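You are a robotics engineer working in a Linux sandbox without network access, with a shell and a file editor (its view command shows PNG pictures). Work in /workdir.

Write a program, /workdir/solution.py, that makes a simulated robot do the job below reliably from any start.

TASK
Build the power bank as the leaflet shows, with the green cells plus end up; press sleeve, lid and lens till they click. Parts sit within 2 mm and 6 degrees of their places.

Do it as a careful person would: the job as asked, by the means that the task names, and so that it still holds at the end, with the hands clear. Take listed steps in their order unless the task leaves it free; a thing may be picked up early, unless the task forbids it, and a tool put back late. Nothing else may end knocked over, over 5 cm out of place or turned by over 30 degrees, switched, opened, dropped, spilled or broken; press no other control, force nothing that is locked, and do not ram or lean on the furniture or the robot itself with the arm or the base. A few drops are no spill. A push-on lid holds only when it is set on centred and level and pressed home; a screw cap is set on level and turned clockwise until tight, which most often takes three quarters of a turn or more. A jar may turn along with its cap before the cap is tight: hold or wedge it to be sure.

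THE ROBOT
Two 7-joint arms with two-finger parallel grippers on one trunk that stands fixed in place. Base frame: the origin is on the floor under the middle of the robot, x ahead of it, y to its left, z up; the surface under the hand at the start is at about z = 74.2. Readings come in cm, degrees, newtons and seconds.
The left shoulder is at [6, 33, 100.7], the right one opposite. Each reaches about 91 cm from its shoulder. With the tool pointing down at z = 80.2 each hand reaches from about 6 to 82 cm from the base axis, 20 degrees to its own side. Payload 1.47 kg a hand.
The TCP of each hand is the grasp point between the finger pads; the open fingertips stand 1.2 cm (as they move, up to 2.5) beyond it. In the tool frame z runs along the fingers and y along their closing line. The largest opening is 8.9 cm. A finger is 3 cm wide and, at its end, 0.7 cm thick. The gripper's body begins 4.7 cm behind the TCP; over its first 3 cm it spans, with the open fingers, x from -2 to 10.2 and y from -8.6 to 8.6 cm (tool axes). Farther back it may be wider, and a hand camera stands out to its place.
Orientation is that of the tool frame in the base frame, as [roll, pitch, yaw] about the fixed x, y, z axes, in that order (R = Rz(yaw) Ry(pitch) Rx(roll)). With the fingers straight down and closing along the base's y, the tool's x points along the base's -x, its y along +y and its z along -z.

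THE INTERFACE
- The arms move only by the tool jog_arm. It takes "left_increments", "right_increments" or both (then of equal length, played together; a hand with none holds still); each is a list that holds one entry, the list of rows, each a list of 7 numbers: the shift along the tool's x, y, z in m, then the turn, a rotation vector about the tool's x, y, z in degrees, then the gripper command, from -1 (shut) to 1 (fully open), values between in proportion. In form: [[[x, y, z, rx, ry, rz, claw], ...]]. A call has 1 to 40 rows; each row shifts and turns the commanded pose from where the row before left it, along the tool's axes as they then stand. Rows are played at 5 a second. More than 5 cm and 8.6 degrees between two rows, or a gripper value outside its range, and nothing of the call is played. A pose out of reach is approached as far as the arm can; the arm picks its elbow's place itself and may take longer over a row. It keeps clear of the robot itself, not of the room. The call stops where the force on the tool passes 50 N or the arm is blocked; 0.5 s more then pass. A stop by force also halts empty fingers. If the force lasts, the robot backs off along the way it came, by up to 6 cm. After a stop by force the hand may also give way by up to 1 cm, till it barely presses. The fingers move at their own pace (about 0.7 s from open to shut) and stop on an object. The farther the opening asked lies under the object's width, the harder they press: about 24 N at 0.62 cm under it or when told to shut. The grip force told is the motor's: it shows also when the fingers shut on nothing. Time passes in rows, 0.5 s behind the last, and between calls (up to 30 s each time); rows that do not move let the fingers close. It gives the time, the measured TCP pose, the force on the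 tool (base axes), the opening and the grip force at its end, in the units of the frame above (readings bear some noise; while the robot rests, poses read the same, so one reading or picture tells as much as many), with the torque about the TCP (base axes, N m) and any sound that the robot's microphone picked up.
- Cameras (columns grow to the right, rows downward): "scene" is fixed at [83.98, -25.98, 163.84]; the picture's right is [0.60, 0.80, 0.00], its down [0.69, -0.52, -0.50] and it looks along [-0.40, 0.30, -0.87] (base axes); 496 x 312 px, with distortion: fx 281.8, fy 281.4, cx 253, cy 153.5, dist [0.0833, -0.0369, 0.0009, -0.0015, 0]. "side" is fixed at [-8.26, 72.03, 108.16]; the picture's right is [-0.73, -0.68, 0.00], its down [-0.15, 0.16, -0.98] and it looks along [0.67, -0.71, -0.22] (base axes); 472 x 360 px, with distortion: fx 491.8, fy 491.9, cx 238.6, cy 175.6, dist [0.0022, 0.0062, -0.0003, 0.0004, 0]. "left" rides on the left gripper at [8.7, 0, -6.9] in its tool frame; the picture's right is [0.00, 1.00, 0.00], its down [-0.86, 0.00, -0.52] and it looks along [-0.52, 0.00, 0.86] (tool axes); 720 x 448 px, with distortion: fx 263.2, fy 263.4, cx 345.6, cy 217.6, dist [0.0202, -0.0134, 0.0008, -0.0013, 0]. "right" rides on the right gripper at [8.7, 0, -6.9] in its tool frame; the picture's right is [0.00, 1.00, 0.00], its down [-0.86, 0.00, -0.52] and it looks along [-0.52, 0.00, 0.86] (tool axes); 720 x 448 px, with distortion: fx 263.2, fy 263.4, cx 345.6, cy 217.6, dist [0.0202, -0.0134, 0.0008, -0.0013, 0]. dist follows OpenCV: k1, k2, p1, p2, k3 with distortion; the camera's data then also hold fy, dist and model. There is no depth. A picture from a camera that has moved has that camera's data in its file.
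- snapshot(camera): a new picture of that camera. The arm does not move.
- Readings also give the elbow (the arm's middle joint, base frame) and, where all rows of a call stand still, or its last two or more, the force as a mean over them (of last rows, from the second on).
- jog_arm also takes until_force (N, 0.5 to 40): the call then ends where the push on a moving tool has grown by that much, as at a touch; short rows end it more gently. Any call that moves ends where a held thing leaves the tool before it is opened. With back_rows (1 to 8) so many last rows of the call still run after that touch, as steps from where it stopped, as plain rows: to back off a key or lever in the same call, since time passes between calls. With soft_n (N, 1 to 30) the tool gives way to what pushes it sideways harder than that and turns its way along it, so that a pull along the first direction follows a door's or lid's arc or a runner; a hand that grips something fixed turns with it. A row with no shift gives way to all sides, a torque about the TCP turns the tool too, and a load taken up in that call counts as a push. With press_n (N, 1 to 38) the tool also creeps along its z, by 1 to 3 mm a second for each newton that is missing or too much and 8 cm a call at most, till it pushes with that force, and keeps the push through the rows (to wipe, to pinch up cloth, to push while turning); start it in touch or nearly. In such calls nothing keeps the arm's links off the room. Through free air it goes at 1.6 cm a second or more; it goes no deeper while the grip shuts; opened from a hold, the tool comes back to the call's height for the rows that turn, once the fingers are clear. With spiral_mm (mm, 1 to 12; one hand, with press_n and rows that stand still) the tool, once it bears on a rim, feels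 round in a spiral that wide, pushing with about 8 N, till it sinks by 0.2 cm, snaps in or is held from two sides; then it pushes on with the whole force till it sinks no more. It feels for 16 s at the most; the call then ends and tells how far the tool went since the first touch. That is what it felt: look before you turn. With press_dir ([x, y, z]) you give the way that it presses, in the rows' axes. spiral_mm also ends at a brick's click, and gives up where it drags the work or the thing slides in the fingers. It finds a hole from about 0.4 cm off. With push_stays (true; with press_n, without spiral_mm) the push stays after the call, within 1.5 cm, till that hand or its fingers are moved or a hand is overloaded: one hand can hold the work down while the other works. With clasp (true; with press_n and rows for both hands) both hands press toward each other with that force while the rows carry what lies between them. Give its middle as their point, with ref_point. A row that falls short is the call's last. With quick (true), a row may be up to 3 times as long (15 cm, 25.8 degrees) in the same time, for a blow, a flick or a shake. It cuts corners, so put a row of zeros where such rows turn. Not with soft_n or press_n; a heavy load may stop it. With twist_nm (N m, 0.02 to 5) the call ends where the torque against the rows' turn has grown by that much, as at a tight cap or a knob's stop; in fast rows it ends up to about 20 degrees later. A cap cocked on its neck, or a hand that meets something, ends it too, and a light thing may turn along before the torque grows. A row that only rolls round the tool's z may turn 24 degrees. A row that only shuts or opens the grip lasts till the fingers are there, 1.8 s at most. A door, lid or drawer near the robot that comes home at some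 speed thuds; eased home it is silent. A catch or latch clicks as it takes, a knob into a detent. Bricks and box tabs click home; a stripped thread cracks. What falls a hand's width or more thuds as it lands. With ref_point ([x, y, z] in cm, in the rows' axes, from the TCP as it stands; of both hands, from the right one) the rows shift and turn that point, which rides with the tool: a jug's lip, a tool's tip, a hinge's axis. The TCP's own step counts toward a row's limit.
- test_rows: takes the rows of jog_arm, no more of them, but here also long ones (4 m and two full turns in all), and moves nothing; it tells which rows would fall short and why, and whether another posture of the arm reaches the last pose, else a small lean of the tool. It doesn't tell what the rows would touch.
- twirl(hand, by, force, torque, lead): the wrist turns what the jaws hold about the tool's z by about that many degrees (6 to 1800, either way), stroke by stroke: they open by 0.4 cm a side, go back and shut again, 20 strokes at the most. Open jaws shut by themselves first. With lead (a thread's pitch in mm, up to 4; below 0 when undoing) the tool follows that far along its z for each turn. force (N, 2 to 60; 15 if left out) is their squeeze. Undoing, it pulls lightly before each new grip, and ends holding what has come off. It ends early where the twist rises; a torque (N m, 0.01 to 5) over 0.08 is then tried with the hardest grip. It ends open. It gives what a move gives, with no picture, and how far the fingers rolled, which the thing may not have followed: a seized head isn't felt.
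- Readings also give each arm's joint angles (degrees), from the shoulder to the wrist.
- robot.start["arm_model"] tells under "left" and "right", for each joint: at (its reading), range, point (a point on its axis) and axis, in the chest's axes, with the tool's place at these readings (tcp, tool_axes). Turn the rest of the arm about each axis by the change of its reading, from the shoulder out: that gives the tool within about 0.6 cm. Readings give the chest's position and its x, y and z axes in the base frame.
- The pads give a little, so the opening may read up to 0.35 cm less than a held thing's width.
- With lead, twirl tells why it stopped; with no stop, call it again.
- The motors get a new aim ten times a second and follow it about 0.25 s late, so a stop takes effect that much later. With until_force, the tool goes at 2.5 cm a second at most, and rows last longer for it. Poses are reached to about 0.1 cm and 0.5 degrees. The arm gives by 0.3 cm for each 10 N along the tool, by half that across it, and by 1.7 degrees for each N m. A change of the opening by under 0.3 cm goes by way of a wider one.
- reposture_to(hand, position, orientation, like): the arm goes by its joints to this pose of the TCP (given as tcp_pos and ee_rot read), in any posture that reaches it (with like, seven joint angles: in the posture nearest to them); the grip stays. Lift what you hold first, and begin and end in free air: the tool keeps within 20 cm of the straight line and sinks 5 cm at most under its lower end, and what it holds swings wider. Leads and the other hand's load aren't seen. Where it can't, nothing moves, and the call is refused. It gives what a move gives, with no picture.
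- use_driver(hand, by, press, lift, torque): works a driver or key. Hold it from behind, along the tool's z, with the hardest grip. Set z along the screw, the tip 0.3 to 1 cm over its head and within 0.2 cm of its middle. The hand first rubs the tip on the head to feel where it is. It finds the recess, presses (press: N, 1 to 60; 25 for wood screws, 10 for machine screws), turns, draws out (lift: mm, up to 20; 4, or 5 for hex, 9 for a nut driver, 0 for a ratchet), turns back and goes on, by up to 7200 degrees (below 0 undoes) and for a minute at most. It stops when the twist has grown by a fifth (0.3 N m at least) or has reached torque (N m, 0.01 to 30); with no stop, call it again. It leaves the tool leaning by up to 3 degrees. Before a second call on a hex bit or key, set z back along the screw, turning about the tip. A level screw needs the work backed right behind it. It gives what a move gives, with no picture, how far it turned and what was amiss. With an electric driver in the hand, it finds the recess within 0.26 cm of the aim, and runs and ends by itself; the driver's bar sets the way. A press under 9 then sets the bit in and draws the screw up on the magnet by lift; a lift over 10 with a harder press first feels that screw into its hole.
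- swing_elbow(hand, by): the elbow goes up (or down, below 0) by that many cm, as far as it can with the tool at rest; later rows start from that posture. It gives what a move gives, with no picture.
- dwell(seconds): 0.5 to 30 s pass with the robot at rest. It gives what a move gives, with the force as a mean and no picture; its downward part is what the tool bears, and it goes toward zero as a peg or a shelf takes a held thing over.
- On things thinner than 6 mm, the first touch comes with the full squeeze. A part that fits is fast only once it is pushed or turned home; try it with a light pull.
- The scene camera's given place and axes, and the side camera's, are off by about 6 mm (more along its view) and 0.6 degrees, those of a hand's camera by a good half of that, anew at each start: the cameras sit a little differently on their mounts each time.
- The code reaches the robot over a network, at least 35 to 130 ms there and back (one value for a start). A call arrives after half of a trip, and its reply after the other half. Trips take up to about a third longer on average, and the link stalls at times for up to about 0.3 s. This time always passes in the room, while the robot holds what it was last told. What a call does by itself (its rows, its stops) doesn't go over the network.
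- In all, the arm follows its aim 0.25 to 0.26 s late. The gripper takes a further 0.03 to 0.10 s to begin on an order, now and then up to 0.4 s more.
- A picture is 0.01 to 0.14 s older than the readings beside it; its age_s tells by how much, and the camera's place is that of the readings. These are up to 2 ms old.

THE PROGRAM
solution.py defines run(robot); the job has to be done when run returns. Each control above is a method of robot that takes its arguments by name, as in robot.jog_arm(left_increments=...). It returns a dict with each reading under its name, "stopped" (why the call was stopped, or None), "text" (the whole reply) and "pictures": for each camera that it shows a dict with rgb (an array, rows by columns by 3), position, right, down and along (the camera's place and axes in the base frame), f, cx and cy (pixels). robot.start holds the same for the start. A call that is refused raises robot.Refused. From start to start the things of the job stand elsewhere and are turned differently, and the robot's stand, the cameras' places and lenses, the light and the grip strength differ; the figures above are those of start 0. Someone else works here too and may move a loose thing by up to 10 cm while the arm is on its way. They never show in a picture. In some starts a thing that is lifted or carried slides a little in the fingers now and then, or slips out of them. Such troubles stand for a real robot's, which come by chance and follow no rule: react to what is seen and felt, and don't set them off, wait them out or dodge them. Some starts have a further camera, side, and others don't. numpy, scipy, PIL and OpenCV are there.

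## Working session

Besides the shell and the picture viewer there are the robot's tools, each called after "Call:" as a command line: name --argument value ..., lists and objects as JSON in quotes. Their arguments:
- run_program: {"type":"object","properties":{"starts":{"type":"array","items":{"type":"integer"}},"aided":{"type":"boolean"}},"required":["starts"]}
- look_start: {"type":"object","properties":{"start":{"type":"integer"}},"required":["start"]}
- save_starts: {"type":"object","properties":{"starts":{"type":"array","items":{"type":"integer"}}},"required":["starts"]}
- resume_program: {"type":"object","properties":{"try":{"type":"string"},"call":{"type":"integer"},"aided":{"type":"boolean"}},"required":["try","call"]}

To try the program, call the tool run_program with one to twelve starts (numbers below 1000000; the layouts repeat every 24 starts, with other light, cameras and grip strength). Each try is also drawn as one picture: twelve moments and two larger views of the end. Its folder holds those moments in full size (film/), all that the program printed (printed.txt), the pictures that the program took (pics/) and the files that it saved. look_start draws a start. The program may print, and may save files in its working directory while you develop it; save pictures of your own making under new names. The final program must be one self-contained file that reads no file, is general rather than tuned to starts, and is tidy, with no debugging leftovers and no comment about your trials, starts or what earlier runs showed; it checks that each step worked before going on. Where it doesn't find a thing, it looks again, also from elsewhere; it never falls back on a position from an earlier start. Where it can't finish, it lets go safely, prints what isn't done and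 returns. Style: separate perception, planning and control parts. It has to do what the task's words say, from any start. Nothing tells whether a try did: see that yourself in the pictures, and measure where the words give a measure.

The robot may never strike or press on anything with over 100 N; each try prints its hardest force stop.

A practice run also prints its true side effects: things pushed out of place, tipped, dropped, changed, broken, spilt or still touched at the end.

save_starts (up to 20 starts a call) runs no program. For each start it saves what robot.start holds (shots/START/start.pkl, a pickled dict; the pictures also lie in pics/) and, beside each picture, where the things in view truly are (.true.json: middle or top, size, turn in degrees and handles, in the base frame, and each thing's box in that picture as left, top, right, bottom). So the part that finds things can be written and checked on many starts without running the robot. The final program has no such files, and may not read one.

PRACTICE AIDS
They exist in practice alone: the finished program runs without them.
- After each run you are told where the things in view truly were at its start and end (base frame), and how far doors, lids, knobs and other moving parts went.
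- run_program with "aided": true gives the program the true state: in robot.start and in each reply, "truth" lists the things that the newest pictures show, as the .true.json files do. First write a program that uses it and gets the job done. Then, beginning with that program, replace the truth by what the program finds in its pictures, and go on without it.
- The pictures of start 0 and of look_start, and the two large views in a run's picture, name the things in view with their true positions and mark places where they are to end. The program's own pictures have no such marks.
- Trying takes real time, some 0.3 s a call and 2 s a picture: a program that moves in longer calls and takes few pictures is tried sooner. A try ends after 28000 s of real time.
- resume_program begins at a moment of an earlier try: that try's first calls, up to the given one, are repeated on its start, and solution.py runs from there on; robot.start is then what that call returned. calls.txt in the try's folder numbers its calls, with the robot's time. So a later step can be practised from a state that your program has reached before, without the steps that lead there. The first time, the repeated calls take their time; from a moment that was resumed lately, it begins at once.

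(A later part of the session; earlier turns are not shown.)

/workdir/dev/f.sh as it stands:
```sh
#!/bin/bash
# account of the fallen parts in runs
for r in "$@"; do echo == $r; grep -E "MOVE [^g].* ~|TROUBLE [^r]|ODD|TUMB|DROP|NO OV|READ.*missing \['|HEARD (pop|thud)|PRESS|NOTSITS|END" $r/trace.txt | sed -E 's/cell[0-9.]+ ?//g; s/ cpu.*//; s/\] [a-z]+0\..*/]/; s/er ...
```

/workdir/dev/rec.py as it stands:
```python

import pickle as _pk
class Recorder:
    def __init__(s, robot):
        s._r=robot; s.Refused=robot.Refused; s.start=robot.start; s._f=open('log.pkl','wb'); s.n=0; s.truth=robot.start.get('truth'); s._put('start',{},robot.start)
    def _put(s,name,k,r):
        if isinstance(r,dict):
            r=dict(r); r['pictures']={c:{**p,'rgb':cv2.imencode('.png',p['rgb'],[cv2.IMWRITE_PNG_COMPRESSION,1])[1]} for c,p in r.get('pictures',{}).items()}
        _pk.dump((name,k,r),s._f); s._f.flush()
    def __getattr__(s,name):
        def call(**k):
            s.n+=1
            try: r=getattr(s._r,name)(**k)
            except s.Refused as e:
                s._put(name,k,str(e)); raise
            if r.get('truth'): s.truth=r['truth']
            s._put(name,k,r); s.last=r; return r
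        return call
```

```bash
cd /workdir; dev/f.sh runs/032_start10 runs/032_start16; grep -n "stopped\|STOP" runs/032_start10/trace.txt | grep -v "F \[ *-\?[0-9]\.[0-9]* *-\?[0-9]\.[0-9]* *-\?[0-9]\.[0-9]*\]" | head
```

```text
== runs/032_start10
#62 MOVE lid right (59.5,-26.0,76.5 y125 t25) ~ (45.9,9.7,77.7 y-180 t65) c6.9
#86 MOVE lid left (48.9,9.6,78.6 y178 t35) ~ (45.9,9.7,76.7 y-180 t55) c11.8
#97 TROUBLE the lid does not show where it should be
#98 MOVE lens right (50.7,-10.5,77.0 y76 t55) ~ (56.9,-14.3,77.2 y-30 t35) c9.3
#125 MOVE lens right (60.6,-16.4,77.2 y149 t35) ~ (57.1,-14.4,77.2 y150 t55) c4.6
#142 TROUBLE the fingers did not close on the lens as they should
#145 MOVE sleeve left (69.1,11.1,80.2 y-57 t35) ~ (51.8,-9.4,77.2 y-150 t55) c9.3
#170 MOVE sleeve right (54.3,-8.0,78.5 y-150 t25) ~ (65.0,-22.3,78.9 y-180 t65) c7.1
#257 READ 20 missing ['lid'] built 0 doubt ['sleeve', 'lens']
#257   ODD sleeve q0.95 [ 66.77 -22.41  78.01] err[ 0.07 -0.11 -0.09]
#257   ODD lens q0.86 [ 58.21 -15.52  75.39] err[ 0.01 -0.12 -0.01]
#349   ODD lid q0.63 [ 48.4  -20.15  74.47] y-180.0 t0.6/90
#349   ODD lens q0.88 [ 58.25 -15.5   75.41] err[ 0.05 -0.1   0.01]
#386   ODD sleeve q0.92 [ 66.75 -22.39  78.  ] err[ 0.05 -0.09 -0.1 ]
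#386   ODD lid q0.54 [ 48.7  -20.06  74.65] y-180.0 t179.8/90
#386   ODD lens q0.90 [ 58.25 -15.51  75.4 ] err[ 0.05 -0.11  0.  ]
#386 MOVE foot left (46.0,1.2,76.3 y79 t55) ~ (50.7,-5.0,78.6 y-90 t35) c7.2
#397 TROUBLE the fingers did not get down round the foot
#398 MOVE board right (39.9,-9.3,77.0 y108 t55) ~ (51.6,-6.7,79.9 y-90 t47) c10.1
#416 TROUBLE the fingers did not get down round the board
#417 TUMBLED
#479 READ 20 missing ['lid'] built 0 doubt ['sleeve', 'lens']
#479   ODD foot q0.94 [45.66 -0.5  75.97] err[-0.04 -0.   -0.03]
#479   ODD sleeve q0.96 [ 66.77 -22.4   78.01] err[ 0.07 -0.1  -0.09]
#571   ODD foot q0.90 [45.69 -0.52 75.98] err[-0.01 -0.02 -0.02]
#571   ODD sleeve q0.91 [ 66.76 -22.4   78.02] err[ 0.06 -0.1  -0.08]
#571   ODD lid q0.63 [ 48.41 -20.13  74.47] y-179.9 t0.6/90
#608   ODD board q0.81 [ 39.59 -12.12  74.83] err[-0.01 -0.12  0.03]
#608   ODD sleeve q0.91 [ 66.74 -22.39  77.99] err[ 0.04 -0.09 -0.11]
#608   ODD lid q0.55 [ 48.7  -20.05  74.64] y-180.0 t179.7/90
#608   ODD lens q0.88 [ 58.26 -15.51  75.39] err[ 0.06 -0.11 -0.01]
#608 MOVE foot right (45.7,-0.5,78.4 y-11 t0) ~ (50.7,-3.3,78.4 y-90 t0) c0.0
#623 TROUBLE the foot has left the fingers
#686   ODD board q0.82 [ 39.61 -12.12  74.82] y-0.0 t0.2/0
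#686   ODD sleeve q0.95 [ 66.77 -22.41  78.01] err[ 0.07 -0.11 -0.09]
#686   ODD lid q0.57 [ 48.78 -20.05  75.11] y-179.9 t167.0/90
#723   ODD foot q0.92 [45.58 -0.5  75.99] err[-0.02 -0.1  -0.01]
#723   ODD sleeve q0.94 [ 66.77 -22.41  78.  ] err[ 0.07 -0.11 -0.1 ]
#723   ODD lid q0.51 [ 48.72 -20.03  74.66] y-179.9 t179.8/90
#723   ODD lens q0.88 [ 58.25 -15.51  75.36] err[ 0.05 -0.11 -0.04]
#723 MOVE foot right (45.6,-0.5,78.4 y169 t0) ~ (50.7,-3.3,78.4 y90 t0) c0.0
#790 TROUBLE the green cell has left the fingers
#853   ODD sleeve q0.95 [ 66.77 -22.41  78.01] err[ 0.07 -0.11 -0.09]
#853   ODD lid q0.57 [51.84 52.76 75.04] y-87.9 t20.6/90
#853   ODD lens q0.86 [ 58.2  -15.51  75.39] err[ 0.   -0.11 -0.01]
#891   ODD lid q0.57 [ 48.73 -20.02  74.71] y180.0 t179.6/90
#891   ODD lens q0.89 [ 58.23 -15.49  75.38] err[ 0.03 -0.09 -0.02]
#1041 TROUBLE the green cell has left the fingers
#1105   ODD lid q0.56 [47.38  9.57 77.65] y-178.2 t82.5/90
#1105   ODD lens q0.86 [ 58.23 -15.5   75.39] err[ 0.03 -0.1  -0.01]
#1143   ODD sleeve q0.93 [ 66.77 -22.4   78.  ] err[ 0.07 -0.1  -0.1 ]
#1143   ODD lid q0.56 [ 48.71 -20.04  74.72] y-180.0 t179.7/90
#1143   ODD lens q0.89 [ 58.23 -15.5   75.38] err[ 0.03 -0.1  -0.02]
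#1240 TROUBLE the board has left the fingers
#1303 READ 20 missing ['lid'] built 8 doubt ['board', 'sleeve', 'lens']
#1303   ODD board q0.64 [ 52.19 -10.86  74.88] y-179.5 t170.1/168
#1303   ODD sleeve q0.96 [ 66.76 -22.4   78.03] err[ 0.06 -0.1  -0.07]
#1303   ODD lens q0.86 [ 58.22 -15.5   75.41] err[ 0.02 -0.1   0.01]
#1395   ODD board q0.80 [ 52.11 -10.8   74.69] err[ 0.01 -0.1  -0.01]
#1395   ODD sleeve q0.89 [ 66.76 -22.4   78.02] err[ 0.06 -0.1  -0.08]
#1395   ODD lens q0.87 [ 58.25 -15.5   75.4 ] err[ 0.05 -0.1   0.  ]
#1444   ODD board q0.71 [ 52.13 -10.83  74.74] y-179.6 t168.1/168
#1444   ODD sleeve q0.93 [ 66.75 -22.4   78.01] err[ 0.05 -0.1  -0.09]
#1444   ODD lens q0.85 [ 58.26 -15.51  75.39] err[ 0.06 -0.11 -0.01]
#1444 MOVE board right (51.1,-11.8,77.3 y43 t33) ~ (45.0,-13.7,78.1 y-60 t65) c11.7
#1535   ODD board q0.80 [ 44.56 -12.72  74.8 ] y-0.0 t0.1/0
#1535   ODD lid q0.77 [47.65  9.76 76.93] y-0.2 t90.2/90
#1573   ODD sleeve q0.93 [ 66.76 -22.41  78.  ] err[ 0.06 -0.11 -0.1 ]
#1573   ODD lid q0.56 [ 48.72 -20.08  74.72] y-179.9 t179.7/90
#1573   ODD lens q0.87 [ 58.23 -15.49  75.38] err[ 0.03 -0.09 -0.02]
#1610 MOVE sleeve right (65.1,-22.4,78.8 y-180 t65) ~ (62.7,-3.5,78.5 y-90 t25) c5.4
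#1698   ODD sleeve q0.86 [62.49 -4.2  76.93] y-0.1 t90.0/90
#1698   ODD lens q0.88 [ 58.22 -15.52  75.39] err[ 0.02 -0.12 -0.01]
#1735   ODD sleeve q0.88 [62.53 -4.2  76.91] y-0.5 t89.8/90
#1735   ODD lid q0.57 [51.84 52.66 75.16] y-87.7 t20.6/90
#1735   ODD lens q0.91 [ 58.25 -15.5   75.37] err[ 0.05 -0.1  -0.03]
#1735 MOVE sleeve right (62.5,-6.3,78.9 y-90 t65) ~ (61.7,-2.6,80.1 y-60 t25) c6.1
#1820   ODD sleeve q0.92 [62.46 -4.36 78.11] err[-0.04 -0.06  0.11]
#1820   ODD lid q0.77 [47.66  9.75 76.92] y-0.2 t90.2/90
#1820   ODD lens q0.86 [ 58.21 -15.52  75.4 ] err[ 0.01 -0.12  0.  ]
#1846   ODD sleeve q0.92 [62.49 -4.35 78.08] err[-0.01 -0.05  0.08]
#1846   ODD lid q0.56 [ 48.71 -20.06  74.72] y-180.0 t179.7/90
#1846   ODD lens q0.90 [ 58.23 -15.49  75.38] err[ 0.03 -0.09 -0.02]
#1881 MOVE lid right (49.8,-20.1,76.7 y0 t55) ~ (45.7,-18.3,78.0 y90 t35) c9.3
#1896 TROUBLE the fingers did not close on the lid as they should
#1961   ODD lid q0.76 [47.65  9.74 76.92] y-0.2 t90.2/90
#1961   ODD lens q0.87 [ 58.21 -15.52  75.4 ] err[ 0.01 -0.12 -0.  ]
#1987   ODD lid q0.53 [ 48.41 -19.98  74.71] y179.7 t179.7/90
#1987   ODD lens q0.91 [ 58.25 -15.48  75.38] err[ 0.05 -0.08 -0.02]
#1987 MOVE lid right (49.5,-20.0,76.7 y-0 t55) ~ (46.7,-19.3,78.0 y90 t35) c24.3
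#2003 TROUBLE the fingers did not close on the lid as they should
#2067 READ 20 missing ['lid'] built 10 doubt ['lens']
#2067   ODD lens q0.86 [ 58.22 -15.52  75.39] err[ 0.02 -0.12 -0.01]
#2159   ODD lid q0.62 [ 48.05 -19.91  74.46] y179.5 t0.6/90
#2159   ODD lens q0.86 [ 58.27 -15.49  75.41] err[ 0.07 -0.09  0.01]
#2184   ODD lens q0.87 [ 58.27 -15.5   75.39] err[ 0.07 -0.1  -0.01]
#2197 TROUBLE the fingers did not close on the lid as they should
#2261   ODD lid q0.78 [47.65  9.74 76.93] y-0.2 t90.3/90
#2287   ODD lid q0.57 [ 49.27 -19.81  74.76] y179.6 t179.9/90
#2287   ODD lens q0.89 [ 58.23 -15.5   75.38] err[ 0.03 -0.1  -0.02]
#2287 MOVE lid right (50.4,-19.8,76.8 y-0 t55) ~ (46.7,-19.3,78.0 y90 t35) c39.2
#2303 TROUBLE the fingers did not close on the lid as they should
#2368   ODD lid q0.57 [ 49.24 -19.9   75.27] y178.9 t163.4/90
#2368   ODD lens q0.87 [ 58.21 -15.51  75.4 ] err[ 0.01 -0.11  0.  ]
#2393   ODD lid q0.53 [ 49.16 -19.9   74.72] y179.0 t175.0/90
#2393   ODD lens q0.88 [ 58.27 -15.49  75.37] err[ 0.07 -0.09 -0.03]
#2393 MOVE lid right (50.4,-19.9,76.6 y-2 t60) ~ (46.7,-19.3,78.0 y90 t35) c54.0
#2406 TROUBLE the fingers did not close on the lid as they should
#2471   ODD lid q0.57 [ 48.91 -19.82  75.16] y177.2 t167.0/90
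#2471   ODD lens q0.87 [ 58.21 -15.52  75.4 ] err[ 0.01 -0.12 -0.  ]
#2496   ODD lid q0.50 [ 48.86 -19.81  74.66] y177.1 t179.8/90
#2496   ODD lens q0.91 [ 58.26 -15.52  75.37] err[ 0.06 -0.12 -0.03]
#2496 MOVE lid right (50.0,-19.9,76.7 y-3 t55) ~ (46.7,-19.3,78.0 y90 t35) c68.9
#2509 TROUBLE the fingers did not close on the lid as they should
#2573   ODD lid q0.56 [ 48.55 -19.9   74.49] y177.0 t0.2/90
#2573   ODD lens q0.87 [ 58.22 -15.51  75.39] err[ 0.02 -0.11 -0.01]
#2598   ODD lens q0.91 [ 58.25 -15.5   75.37] err[ 0.05 -0.1  -0.03]
#2608 TROUBLE the fingers did not close on the lid as they should
== runs/032_start16
#62   ODD board q0.82 [ 47.94 -26.48  75.39] y-0.2 t19.2/20
#75 MOVE lid right (56.1,-14.4,76.9 y-117 t55) ~ (53.5,-14.3,81.3 y0 t55) c5.5
#104 TROUBLE the lid does not show where it should be
#166   ODD lid q0.95 [ 53.59 -14.33  74.72] y-0.4 t180.0/180
#191 MOVE lens right (52.5,-4.6,77.0 y-97 t55) ~ (65.7,-16.1,77.2 y120 t35) c4.8
#221 MOVE lens right (63.2,-12.5,77.2 y-60 t35) ~ (64.7,-16.1,77.2 y-90 t55) c4.0
#236 TROUBLE the fingers did not close on the lens as they should
#239 MOVE sleeve left (67.4,11.9,80.4 y112 t55) ~ (61.8,4.7,78.6 y-120 t35) c7.7
#264 MOVE sleeve left (59.3,0.4,77.7 y-120 t65) ~ (60.1,-1.6,80.8 y-120 t25) c7.1
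#354   ODD sleeve q0.93 [59.55 -2.44 78.01] err[-0.05 -0.04 -0.09]
#354   ODD lens q0.83 [ 64.63 -14.63  75.4 ] err[-0.07 -0.03  0.  ]
#404   ODD lens q0.89 [ 64.61 -14.62  75.37] err[-0.09 -0.02 -0.03]
#404 MOVE foot left (47.3,8.3,77.8 y79 t45) ~ (46.8,6.2,79.7 y-60 t45) c9.6
#433 MOVE foot left (47.5,4.8,78.6 y122 t35) ~ (46.2,5.5,76.3 y150 t55) c9.5
#520   ODD foot q0.72 [47.63  4.64 76.02] y-0.2 t179.8/180
#520   ODD sleeve q0.91 [59.55 -2.44 78.02] err[-0.05 -0.04 -0.08]
#520   ODD lens q0.83 [ 64.6  -14.64  75.4 ] err[-0.1  -0.04 -0.  ]
#582   ODD sleeve q0.92 [59.54 -2.43 78.  ] err[-0.06 -0.03 -0.1 ]
#582   ODD lens q0.92 [ 64.61 -14.62  75.36] err[-0.09 -0.02 -0.04]
#582 MOVE board right (47.9,-26.6,77.5 y-66 t36) ~ (40.6,-6.5,76.9 y120 t47) c6.5
#599 TROUBLE the fingers did not close on the board as they should
#601 TUMBLED
#663   ODD sleeve q0.93 [59.55 -2.43 78.01] err[-0.05 -0.03 -0.09]
#663   ODD lens q0.76 [ 64.61 -14.62  75.4 ] err[-0.09 -0.02 -0.  ]
#725   ODD sleeve q0.90 [59.53 -2.42 78.  ] err[-0.07 -0.02 -0.1 ]
#725   ODD lens q0.86 [ 64.61 -14.63  75.38] err[-0.09 -0.03 -0.02]
#725 MOVE foot left (46.0,1.9,78.2 y-119 t65) ~ (45.5,4.7,81.2 y0 t25) c3.8
#747 TROUBLE the foot has left the fingers
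#812   ODD foot q0.66 [43.06 14.21 77.45] y179.6 t119.7/47
#812   ODD lens q0.89 [ 64.61 -14.66  75.39] err[-0.09 -0.06 -0.01]
#874   ODD foot q0.63 [43.25 14.32 77.5 ] y179.7 t130.6/47
#874   ODD sleeve q0.96 [59.54 -2.43 77.99] err[-0.06 -0.03 -0.11]
#874   ODD lens q0.90 [ 64.61 -14.62  75.36] err[-0.09 -0.02 -0.04]
#874 MOVE foot left (43.5,14.9,78.8 y71 t29) ~ (45.7,1.0,78.3 y-90 t12) c3.5
#960   ODD foot q0.79 [45.6   1.16 76.81] y-0.3 t96.7/96
#960   ODD sleeve q0.91 [59.54 -2.43 78.01] err[-0.06 -0.03 -0.09]
#960   ODD lens q0.88 [ 64.61 -14.65  75.38] err[-0.09 -0.05 -0.02]
#1022   ODD sleeve q0.91 [59.52 -2.43 77.99] err[-0.08 -0.03 -0.11]
#1022   ODD lens q0.83 [ 64.61 -14.62  75.36] err[-0.09 -0.02 -0.04]
#1022 MOVE foot left (45.6,2.9,79.1 y90 t61) ~ (46.4,6.8,77.5 y-60 t35) c6.7
#1114   ODD foot q0.94 [47.65  4.73 75.99] y-0.6 t0.3/0
#1114   ODD sleeve q0.92 [59.54 -2.43 78.01] err[-0.06 -0.03 -0.09]
#1114   ODD lens q0.76 [ 64.6  -14.63  75.38] err[-0.1  -0.03 -0.02]
#1163   ODD lens q0.85 [ 64.62 -14.64  75.37] err[-0.08 -0.04 -0.03]
#1163 MOVE foot left (47.6,4.7,78.4 y-151 t0) ~ (45.7,-0.3,78.4 y-90 t0) c0.1
#1305   HEARD thud
#1305 TROUBLE the green cell has left the fingers
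#1369   ODD lens q0.79 [ 64.61 -14.63  75.39] err[-0.09 -0.03 -0.01]
#1419   ODD lens q0.91 [ 64.6  -14.64  75.38] err[-0.1  -0.04 -0.02]
#1469   HEARD thud
#1469 TROUBLE the green cell has left the fingers
#1533   ODD sleeve q0.92 [59.56 -2.42 78.02] err[-0.04 -0.02 -0.08]
#1533   ODD lens q0.83 [ 64.58 -14.64  75.4 ] err[-0.12 -0.04  0.  ]
#1582   ODD sleeve q0.93 [59.52 -2.42 77.97] err[-0.08 -0.02 -0.13]
#1582   ODD lens q0.82 [ 64.6  -14.64  75.38] err[-0.1  -0.04 -0.02]
#1741 MOVE sleeve left (59.9,-1.8,80.8 y-120 t45) ~ (57.7,8.5,77.6 y90 t45) c5.9
#1828   ODD sleeve q0.87 [57.68  5.68 76.88] y-0.1 t90.1/90
#1828   ODD lens q0.82 [ 64.61 -14.62  75.4 ] err[-0.09 -0.02 -0.  ]
#1866   ODD sleeve q0.90 [57.7   5.71 76.91] y-0.3 t89.9/90
#1866   ODD lens q0.91 [ 64.61 -14.63  75.38] err[-0.09 -0.03 -0.02]
#1866 MOVE sleeve left (57.7,5.4,78.6 y90 t35) ~ (57.7,7.4,78.4 y90 t55) c4.7
#1954   ODD sleeve q0.95 [57.69  5.71 78.05] err[-0.01  0.01  0.05]
#1954   ODD lens q0.84 [ 64.59 -14.65  75.4 ] err[-0.11 -0.05  0.  ]
#1979   ODD sleeve q0.95 [57.69  5.72 78.06] err[-0.01  0.02  0.06]
#1979   ODD lens q0.90 [ 64.61 -14.63  75.36] err[-0.09 -0.03 -0.04]
#1992 TROUBLE the sleeve has left the fingers
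#2056   ODD lens q0.83 [ 64.6  -14.63  75.39] err[-0.1  -0.03 -0.01]
#2081   ODD sleeve q0.96 [57.42  5.9  78.07] err[ 0.02 -0.    0.07]
#2081   ODD lens q0.89 [ 64.62 -14.63  75.38] err[-0.08 -0.03 -0.02]
#2114 MOVE lid right (52.1,-14.3,77.1 y179 t55) ~ (54.7,-13.9,79.8 y90 t47) c8.8
#2204   ODD lid q0.95 [ 54.65 -14.47  74.71] err[-0.05 -0.07  0.01]
#2217   ODD lens q0.89 [ 64.61 -14.62  75.37] err[-0.09 -0.02 -0.03]
#2257 MOVE lens right (65.9,-16.3,77.1 y121 t35) ~ (48.1,-12.2,77.0 y-150 t55) c4.5
#2346   ODD lens q0.91 [ 49.63 -11.3   74.93] err[-0.07  0.    0.03]
```

```bash
cd /workdir && ls && cat build.sh && wc -l src/*.py && ls runs | tail -20
```

```text
build.sh
dev
pics
runs
shots
solution.py
src
start0
#!/bin/bash
# ./build.sh        -> final solution.py ;  ./build.sh dev [extra.py] -> with recorder and trace
cd /workdir; cat src/[a-z]_*.py > solution.py
if [ "$1" = dev ]; then cat dev/rec.py dev/trace.py $2 >> solution.py; fi
python -c "import ast;ast.parse(open('solution.py').read())" && wc -l solution.py
   118 src/a_base.py
    48 src/b_hand.py
   272 src/c_shapes.py
   253 src/d_view.py
   217 src/e_fit.py
   212 src/f_find.py
   256 src/g_scene.py
   470 src/h_plan.py
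   142 src/i_control.py
   420 src/j_task.py
  2408 total
028_start24
028_start25
028_start26
028_start27
028_start28
028_start29
028_start30
028_start31
029_start0
029_start1
029_start11
029_start13
029_start19
029_start7
030_start1
030_start12
031_start14
031_start7
032_start10
032_start16
```

```bash
cd /workdir && cat src/f_find.py src/g_scene.py
```

```text
@dataclass(eq=False)
class Thing:
    """A part at its pose, how well the pictures bore that out, and those still true to it."""
    shape: Shape
    pose: np.ndarray
    quality: float = 0.0
    views: list = field(default_factory=list)

    @property
    def middle(self):
        return place(self.pose, self.shape.middle)

    @property
    def cloud(self):
        return place(self.pose, self.shape.cloud)

    @property
    def hull(self):
        return place(self.pose, self.shape.hull)

    @property
    def fallen(self):
        """Whether it has fallen over. A cell may lie about in any way."""
        return self.shape is not CELL and tilt_of(self.pose) > 35

    @property
    def plain(self):
        """Whether it lies square on the mat."""
        return abs(self.hull[:, 2].min() - GROUND) < 0.08 and \
            self.shape.face_up(self.pose) @ self.pose[2, :3] > np.cos(np.radians(1))


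def settled(shape, pose):
    """The pose set square, and onto the mat if it nearly lies on it; None if it leans."""
    up, face = pose[2, :3], shape.face_up(pose)
    if face @ up < np.cos(np.radians(7)):
        return None
    square = pose.copy()
    square[:3, :3] = pose[:3, :3] @ Rotation.align_vectors(up, face)[0].as_matrix()
    square = shift(*(place(pose, shape.middle) - place(square, shape.middle))) @ square
    lift = place(square, shape.hull)[:, 2].min() - GROUND
    ground = 0 if lift > -0.12 else BARE_TABLE - GROUND
    return shift(z=ground - lift) @ square if lift < 0.25 else square


def judge(shape, pose, views, edges):
    """One figure for how well both the colours and the edges bear out a pose."""
    return np.sqrt(Palette(shape, pose, views).verdict(pose) * edges)


def fit(shape, pose, views):
    """The thing as it best matches the views, from a pose that is a few mm off."""
    pose, edges = match_edges(shape, match_colours(shape, pose, views, FREE), views, FREE)
    square = settled(shape, pose)
    if square is not None:
        square, square_edges = match_edges(shape, square, views, LEVEL)
        if square_edges > edges - 0.04:
            pose, edges = square, square_edges
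    return Thing(shape, pose, judge(shape, pose, views, edges), views)


def remeasure(thing, views):
    """The thing as fresh views show it. Unless it has slid, its earlier views still count."""
    seen = follow(thing, views)
    if seen.quality < 0.6:
        farther = follow(thing, views, np.multiply(LEVEL, (3, 3, 1, 1, 1, 2)))
        seen = max(seen, follow(farther, views), key=lambda found: found.quality)
    if not thing.plain and thing.views and np.linalg.norm(seen.middle - thing.middle) < 0.5:
        seen = fit(thing.shape, thing.pose, views + thing.views[:4])
    return replace(seen, pose=untwisted(seen.pose, thing.pose)) if thing.shape.round else seen


def follow(thing, views, spread=LEVEL):
    """The thing as new views show it, if it has at most slid a little."""
    pose = match_colours(thing.shape, thing.pose, views, spread)
    pose, edges = match_edges(thing.shape, pose, views, spread, expected=thing.pose)
    return Thing(thing.shape, slid(thing, pose), judge(thing.shape, pose, views, edges), views)


def slid(thing, pose):
    """The thing's own pose, shifted and turned on the level till its top agrees with another."""
    top, change = np.r_[thing.middle[:2], thing.hull[:, 2].max()], pose @ inverse(thing.pose)
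    return standing(*place(change, top)[:2], 0, yaw_of(change)) @ shift(*-top[:2]) @ thing.pose


def refuted(thing, view, shown=0.3, matching=0.25):
    """Whether a view shows so much of a thing's place, and next to none of its colours there."""
    palette = Palette(thing.shape, thing.pose, [view])
    hits, tries = (row[0] for row in palette.tally(thing.pose[None]))
    return tries.sum() > shown * palette.most and hits[1:-1].sum() < matching * tries[1:-1].sum()


def search(shape, volume, views, count, hints=(), taken=(), fallen=False):
    """Up to so many things of one shape, the best first. `hints` are poses worth a look."""
    rough, rests = [], shape.falls if fallen else shape.rests
    for pose in [*hints, *volume.candidates(shape, rests, 30 // len(rests) + 2 * count)]:
        near = best_views(shape, pose, views, 5)
        if len(near) > 1:
            pose = match_colours(shape, pose, near, np.multiply(FREE, 1.5), rounds=3)
            rough.append(Thing(shape, pose, Palette(shape, pose, near).verdict(pose)))
    found, tries = [], 7 + 3 * count
    for guess in sorted(rough, key=lambda thing: -thing.quality):
        sure = [thing for thing in found if thing.quality > 0.75 and not fallen]
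        if tries and len(sure) < count and not overlap(guess, [*sure, *taken]):
            found.append(fit(shape, guess.pose, best_views(shape, guess.pose, views, 6)))
            tries -= 1
    return distinct([thing for thing in found if thing.quality > 0.5 - 0.1 * fallen
                     and thing.hull[:, 2].min() > BARE_TABLE - 0.45], taken)[:count]


def distinct(things, taken=()):
    """Of rival findings for the same places, the best; a plain rest is the more likely."""
    kept = []
    for thing in sorted(things, key=lambda thing: -thing.quality - 0.03 * thing.plain):
        if not overlap(thing, [*kept, *taken]):
            kept.append(thing)
    return kept


def overlap(thing, others):
    """Whether a thing would share its room with any of some others."""
    for other in others:
        shape = other.shape
        core = np.r_[shape.half, shape.height / 2] * (0.8 if shape.round else 1)
        inside = np.abs(place(inverse(other.pose), thing.cloud) - shape.middle) < core
        if inside.all(1).mean() > 0.06 or np.linalg.norm(thing.middle - other.middle) < 1.2:
            return True
    return False


def mark_shown(shape, pose, views):
    """Over 0 as far as the views show the white triangle on the front, under 0 as they don't."""
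    patch = np.array([(0, 0, 0), (0.15, 0, 0), (-0.15, 0, 0), (0, 0, 0.15), (0, 0, -0.15)])
    points = place(pose, shape.mark + np.vstack([patch, patch + 1.7 * X, patch - 1.7 * X]))
    total = 0.0
    for view in views:
        sight = view.eye - points[0]
        pixels, facing = view.project(points), unit(sight) @ -pose[:3, 1]
        if facing > 0.2 and view.sees(pixels).all() and view.shows(points).all():
            red = sample(view.rgb, pixels)[:, 0].reshape(3, -1).mean(1) * view.gain[0] + 10
            total += np.clip(np.log(red[0] / red[1:].max()) - 0.35, -0.35, 0.35) * \
                facing * 900 / (sight @ sight)
    return total


def face_front(thing, views, either_end=False):
    """Turns the pose round, and maybe over, till the mark is in its place. Returns how sure."""
    ends = [thing.pose, thing.pose @ thing.shape.end_for_end][:1 + either_end]
    poses = [pose @ turn(Z, spin) for pose in ends for spin in (0, 180)]
    scores = [mark_shown(thing.shape, pose, views) for pose in poses]
    thing.pose = poses[np.argmax(scores)]
    return max(scores) - sorted(scores)[-2]


def print_lead(pose, views):
    """Over 0 if the cell's print runs up to the pose's top end, where its plus sign belongs."""
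    angles, levels = np.radians(np.arange(0, 360, 6)), np.arange(0.45, 6.1, 0.1)
    outward = np.c_[np.cos(angles), np.sin(angles), 0 * angles]
    points = place(pose, 0.9 * outward[:, None] + np.outer(levels, Z))
    sums, weights = np.zeros((3, len(angles))), np.full(len(angles), 0.05)
    for view in views:
        pixels, sight = view.project(points), view.eye - place(pose, CELL.middle)
        light = np.log(sample(view.rgb, pixels)[..., 1] + 8.0)
        low, mid, high = light[:, :7].mean(1), light[:, 10:-10].mean(1), light[:, -7:].mean(1)
        steps = np.array([low - high, low - mid, high - mid])
        steps -= (np.roll(steps, 4, 1) + np.roll(steps, -4, 1)) / 2
        clear = view.sees(pixels) & view.shows(points.reshape(-1, 3)).reshape(light.shape)
        facing = ndimage.minimum_filter1d(
            ramp(outward @ (unit(sight) @ pose[:3, :3]), 0.05, 0.8) * clear.all(1), 9, mode="wrap")
        weight = facing ** 2 * (25 / np.linalg.norm(sight)) ** 4
        sums, weights = sums + weight * steps, weights + weight
    across, from_low, from_high = ndimage.uniform_filter1d(sums / weights, 3, mode="wrap")
    return np.minimum(across, from_low).max() - np.minimum(-across, from_high).max()


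def plus_up(cell, views):
    """Turns the pose over if the cell's plus end is its bottom. Returns how sure that is."""
    lead = print_lead(cell.pose, views)
    if lead < (-0.05 if cell.pose[2, 2] > 0.95 else 0):
        cell.pose = cell.pose @ CELL.end_for_end
    return abs(lead)


def minus_shows(cell, views):
    """Whether near views show a cell's top end as even all over, without the plus end's button."""
    steps = np.linspace(-0.44, 0.44, 23)
    points = grid(steps, steps, [CELL.height]).reshape(-1, 3)
    points, spans = place(cell.pose, points[np.hypot(points[:, 0], points[:, 1]) < 0.45]), []
    for view in views:
        pixels = view.project(points)
        if view.sees(pixels).all() and unit(view.eye - points[0]) @ cell.pose[:3, 2] > 0.55:
            grey = cv2.GaussianBlur(np.float32(view.rgb).mean(2), (0, 0), 0.6)
            spans.append(np.ptp(np.percentile(np.log(sample(grey, pixels) + 8), [1, 99])))
    return len(spans) > 1 and np.mean(spans) < 0.135


def seen_in_hand(shape, expected, view, carried):
    """Where a held part lies in the tool frame, and how well the view bears that out.

    Just gripped, it is at a known depth; once carried, it may have slid towards the fingertips.
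    It is not taken to have swung between the pads unless that fits the view clearly better.
    """
    start, views, fits = view.tool @ expected, [view.shaded()], []
    pads = view.tool @ shift(z=fingertip(view.opening) - 0.6)
    steady = (0.02, 0.04, 0.4, 0.2, 0.3, 0.2) if carried else (0.2, 0.05, 0.02, 0.2, 0.4, 0.2)
    for spread, doubt in ((steady, 0), (np.maximum(steady, (0.2, 0, 0, 0, 8, 0)), 0.15)):
        for pose in (start, match_colours(shape, start, views, spread, pads)):
            pose, edges = match_edges(shape, pose, views, spread, pads, start)
            fits.append((judge(shape, pose, views, edges) - doubt, inverse(view.tool) @ pose))
    return max(fits, key=lambda found: found[0])[::-1]


class Scene:
    """What lies where: the loose parts, the bank as far as it is built, and all the rest.

    `upset` holds the shapes of the parts that may have had a fall.
    """

    def __init__(self):
        self.loose, self.built, self.racks, self.doubtful, self.upset = [], {}, [], [], set()
        self.mat, self.leaflet, self.pack, self.clutter = None, None, None, np.zeros((0, 3))

    @property
    def things(self):
        return [*self.racks, *self.built.values(), *self.loose]

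    @property
    def foot(self):
        return self.built[STEPS[0]]

    def missing(self):
        """The shapes of which fewer are known than the bank needs."""
        known = [thing.shape for thing in self.things]
        needed = [step.shape for step in STEPS]
        return {shape for shape in needed if known.count(shape) < needed.count(shape)}

    def rack_places(self):
        """The poses in which a cell can stand in the rack."""
        return [rack.pose @ shift(x, y, 0.5) for rack in self.racks for x, y in RACK_HOLES]

    def seat(self, step):
        """Where a step's part belongs, as told by the part that it rests on."""
        guide = self.guide(step)
        origin = STEPS[1].seat[2] * Z if guide.shape is CELL_PACK else next(
            done.seat for done, thing in self.built.items() if thing is guide)
        return guide.pose @ shift(*np.subtract(step.seat, origin))

    def guide(self, step):
        if step.shape is CAP:
            return self.pack
        shape = {CELL: FOOT, BOARD: CAP, SLEEVE: CAP, LID: SLEEVE, LENS: LID}[step.shape]
        return next(thing for thing in self.built.values() if thing.shape is shape)

    def sits(self, step, thing, rise=0.0):
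        """Whether a part lies in a step's place, or at most so much too high in it."""
        seat = self.seat(step)
        x, y, z = place(inverse(seat), thing.middle) - step.shape.middle
        askew = angle_between(fitting(step.shape, seat, thing.pose), thing.pose)
        return thing.shape is step.shape and np.hypot(x, y) < 0.35 and abs(z) < 0.2 + rise and \
            askew < 6 and tilt_of(thing.pose) < (5 if step.shape.round or rise else 1.8)

    def in_place(self, step):
        """A loose part that already lies in a step's place, pressed home or not; or None."""
        rise = 0.3 if step.catches else 0.0
        return next((thing for thing in self.loose if self.sits(step, thing, rise)), None)

    def add(self, step, thing):
        """Counts a part as built in. One that fits either way round is taken to face the front."""
        if self.built:
            thing.pose = fitting(step.shape, thing.pose, self.foot.pose)
        self.loose = [other for other in self.loose if other is not thing]
        self.built[step] = thing
        self.pack = Thing(CELL_PACK, self.foot.pose @ shift(z=STEPS[1].seat[2]))

    def move_bank(self, change):
        for thing in [*self.built.values(), self.pack]:
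            thing.pose = change @ thing.pose

    def screened(self, thing, views):
        """The views, knowing of what can hide a thing; not of what only holds or encloses it."""
        blinds = [other for other in self.things if other is not thing]
        if thing.shape is not CELL and thing not in self.loose:
            order = [step.shape for step in STEPS]
            rank = order.index(CELL if thing.shape is CELL_PACK else thing.shape)
            blinds = [other for other in blinds if other not in self.built.values()
                      or order.index(other.shape) > rank
                      or (other.shape, thing.shape) in ((FOOT, CELL_PACK), (CAP, SLEEVE))]
        return [view.behind(blinds) for view in views]

    def lying_on(self, thing):
        """The loose part, if any, that lies on this one."""
        for other in self.loose:
            over = place(inverse(thing.pose), other.cloud)
            if other is not thing and other.hull[:, 2].min() > thing.hull[:, 2].min() - 0.3 and \
                    (np.abs(over[:, :2]) < thing.shape.half).all(1).mean() > 0.08 and \
                    thing.pose[2, 2] > 0.9 and other.middle[2] > thing.middle[2] + 0.2:
                return other
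        return None

    def gone(self, view, near, held=None):
        """A loose part near a point that the view should show and does not, if there is one."""
        for thing in self.loose:
            if thing is not held and np.linalg.norm(thing.middle - near) < 18 and \
                    refuted(thing, self.screened(thing, [view])[0], 0.7, 0.06):
                return thing
        return None

    def read(self, views):
        """Finds everything anew."""
        self.find_parts(views)
        self.find_clutter(views)

    def find_parts(self, views):
        volume = Volume(views)
        if self.mat is None:
            self.mat = volume.mat()
            self.leaflet = find_leaflet(views, self.mat[1, 0])
        earlier, self.loose, self.doubtful = self.things, [], []
        self.racks = [follow(Thing(RACK, standing(*rack.pose[:2, 3], GROUND, yaw_of(rack.pose))),
                             rack.views) for rack in search(RACK, volume, views, 1)]
        if self.built:
            self.find_bank(volume, views)
        shapes = (BOARD, FOOT, SLEEVE, CAP, LID, LENS, CELL)
        for shape in filter(self.open_steps, shapes):
            hints = [thing.pose for thing in earlier if thing.shape is shape]
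            self.find_standing(shape, volume, [view.behind(self.things) for view in views], hints)
        for shape in filter(self.open_steps, shapes):
            if shape in self.upset | self.missing():
                self.find_fallen(shape, volume, views)
        for thing in self.loose:
            sure = orient(thing, self.screened(thing, views), thing.shape in self.upset)
            if not sure or thing.quality < 0.68 or tilt_of(thing.pose) > 3:
                self.doubtful.append(thing)

    def open_steps(self, shape):
        return [step for step in STEPS if step.shape is shape and step not in self.built]

    def find_standing(self, shape, volume, views, hints):
        """Looks for the parts of one shape in their usual rests, and in the rack or the bank."""
        steps = self.open_steps(shape)
        hints = hints + self.rack_places() * (shape is CELL)
        hints += [self.foot.pose @ shift(*step.seat) for step in steps if self.built]
        taken = [thing for thing in self.built.values() if thing.shape is shape]
        taken += self.racks * (shape is not CELL)
        self.loose += search(shape, volume, views, len(steps), hints, taken)

    def find_fallen(self, shape, volume, views):
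        """Looks for them in all other attitudes, and keeps what the views bear out best."""
        own = [thing for thing in self.loose if thing.shape is shape]
        self.loose = [thing for thing in self.loose if thing not in own]
        count, behind = len(self.open_steps(shape)), [view.behind(self.things) for view in views]
        own += search(shape, volume, behind, count, taken=self.things, fallen=True)
        self.loose += distinct(own)[:count]

    def find_bank(self, volume, views):
        """Follows the bank to where it now stands; the next part may already be lying on it.

        A bank that does not show is given up only if the foot shows by itself.
        """
        steps = sorted(self.built, key=STEPS.index)
        coming = [step for step in STEPS if step not in steps][:1]
        shapes = [assembly(steps)] + [assembly([*steps, step]) for step in coming if not step.drop]
        found = [bank for shape in shapes
                 for bank in search(shape, volume, views, 1, [self.foot.pose])]
        if not found:
            if any(foot.quality > 0.68 for foot in search(FOOT, volume, views, 1)):
                self.built = {}
            return
        bank = max(found, key=lambda thing: thing.quality)
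        bank.pose = either_way(bank.pose, self.foot.pose)
        if angle_between(bank.pose, self.foot.pose) > 30:
            face_front(bank, views)
        self.move_bank(bank.pose @ inverse(self.foot.pose))
        if bank.shape is shapes[0]:
            self.strike_off(steps[1:], views)

    def strike_off(self, steps, views):
        """Of the parts of these steps, counts those as not built in that have come out again."""
        for step in reversed(steps):
            thing = self.built[step]
            near = best_views(thing.shape, thing.pose, self.screened(thing, views), 6)
            if follow(thing, near, SEATED).quality < 0.4:
                del self.built[step]
            elif step.shape is not CELL:
                break

    def find_clutter(self, views):
        """Points in the things that are no parts: where neither mat nor table shows.

        What lies about is taken to be no higher than it is wide.
        """
        volume = Volume([view.without(self.things) for view in views])
        mat, white = volume.votes("mat"), volume.votes("white")
        ground = volume.ground[:, :, None, :2]
        inside = np.minimum(ground - self.mat[0], self.mat[1] - ground)
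        solid = (mat < 15) & (mat + white < 30)
        solid[..., :5] |= (inside.min(-1) > 0.7) & (mat[..., :1] < 10) & (volume.count[..., :1] > 1)
        solid &= (volume.count > 1) & (inside[..., 0] > -2)
        solid &= np.cumsum(~solid, axis=2, dtype=np.uint8) < 4
        solid = ndimage.binary_opening(solid, np.ones((2, 2, 1), bool))
        across = ndimage.maximum_filter(ndimage.distance_transform_edt(solid[..., 4]), 13)
        solid &= volume.axes[2] < GROUND + np.maximum(1.8 * volume.CELL * across, 1.5)[..., None]
        self.clutter = WORKSPACE[0] + np.argwhere(solid) * volume.CELL
        for pose in self.rack_places():
            if rusty(pose, views):
                self.clutter = np.vstack([self.clutter, place(pose, CELL.skin)])


def assembly(steps):
    """The shape of the bank with the parts of these steps."""
    steps = sorted(steps, key=lambda step: step.shape is not SLEEVE)
    return Shape("bank", [prism.moved(*step.seat) for step in steps for prism in step.shape.prisms],
                 np.add(steps[0].seat, steps[0].shape.mark))


def either_way(pose, like):
    """A pose, or the same turned by a half about its z, whichever is nearer to another."""
    return pose @ turn(Z, 180) if pose[:3, 0] @ like[:3, 0] < 0 else pose


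def fitting(shape, seat, pose):
    """Of the poses in which a part may lie in its seat, the one nearest to a given pose."""
    if shape.round:
        return untwisted(seat, pose)
    return either_way(seat, pose) if shape is CAP else seat


def rusty(pose, views):
    """Whether the brown ring on a rusty cell's top shows where a cell at this pose would end."""
    ring = place(pose, CELL.height * Z + 0.55 * np.array([X, Y, -X, -Y]))
    brown = [COLOURS.index("yellow"), COLOURS.index("orange")]
    rates = [view.rates[view.lookup(ring)][:, brown].sum(1)
             for view in best_views(CELL, pose, views, 6)]
    return not rates or np.mean(rates) > 8


def find_leaflet(views, beyond):
    """The middle of the leaflet's lower edge: the darkest line of its length behind the mat."""
    xs, ys = beyond + np.arange(-4, 14, 0.1), np.arange(-45, 45, 0.5)
    points = grid(xs, ys, [BARE_TABLE])[:, :, 0]
    total, weights = np.zeros((2, len(xs), len(ys)))
    for view in views:
        pixels = view.project(points)
        light = np.log(sample(view.rgb, pixels)[..., 1] + 8.0)
        dark = np.minimum(np.roll(light, 6, 0), np.roll(light, -6, 0)) - light
        weight = ndimage.minimum_filter1d(view.sees(pixels), 13, 0) * \
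            (30 / np.linalg.norm(points - view.eye, axis=-1)) ** 4
        total, weights = total + weight * np.clip(dark, -0.05, 0.15), weights + weight
    dark = np.float32(total / (weights + 0.02))
    dark[xs < beyond + 0.9] = 0.03
    found = []
    for yaw in np.arange(-10, 10.1, 0.5):
        slant = -ys * np.tan(np.radians(yaw))
        pixels = np.indices(dark.shape)[::-1].transpose(1, 2, 0) + np.outer(slant / 0.1, [0, 1])
        score = ndimage.uniform_filter1d(sample(dark, pixels), int(LEAFLET_WIDTH / 0.5), 1)
        i, j = np.unravel_index(score.argmax(), score.shape)
        found.append((score[i, j], xs[i] + slant[j] - 0.4, ys[j], BARE_TABLE, yaw))
    return standing(*max(found)[1:])


def orient(thing, views, upset):
    """Tells a part's front from its back, or a cell's plus end. False if that is in doubt."""
    if thing.shape is CELL:
        return plus_up(thing, views) > 0.06 or thing.pose[2, 2] > 0.95
    either_end = thing.shape is SLEEVE and (upset or tilt_of(thing.pose) > 5)
    return thing.shape.mark is None or face_front(thing, views, either_end) > 0.1
```

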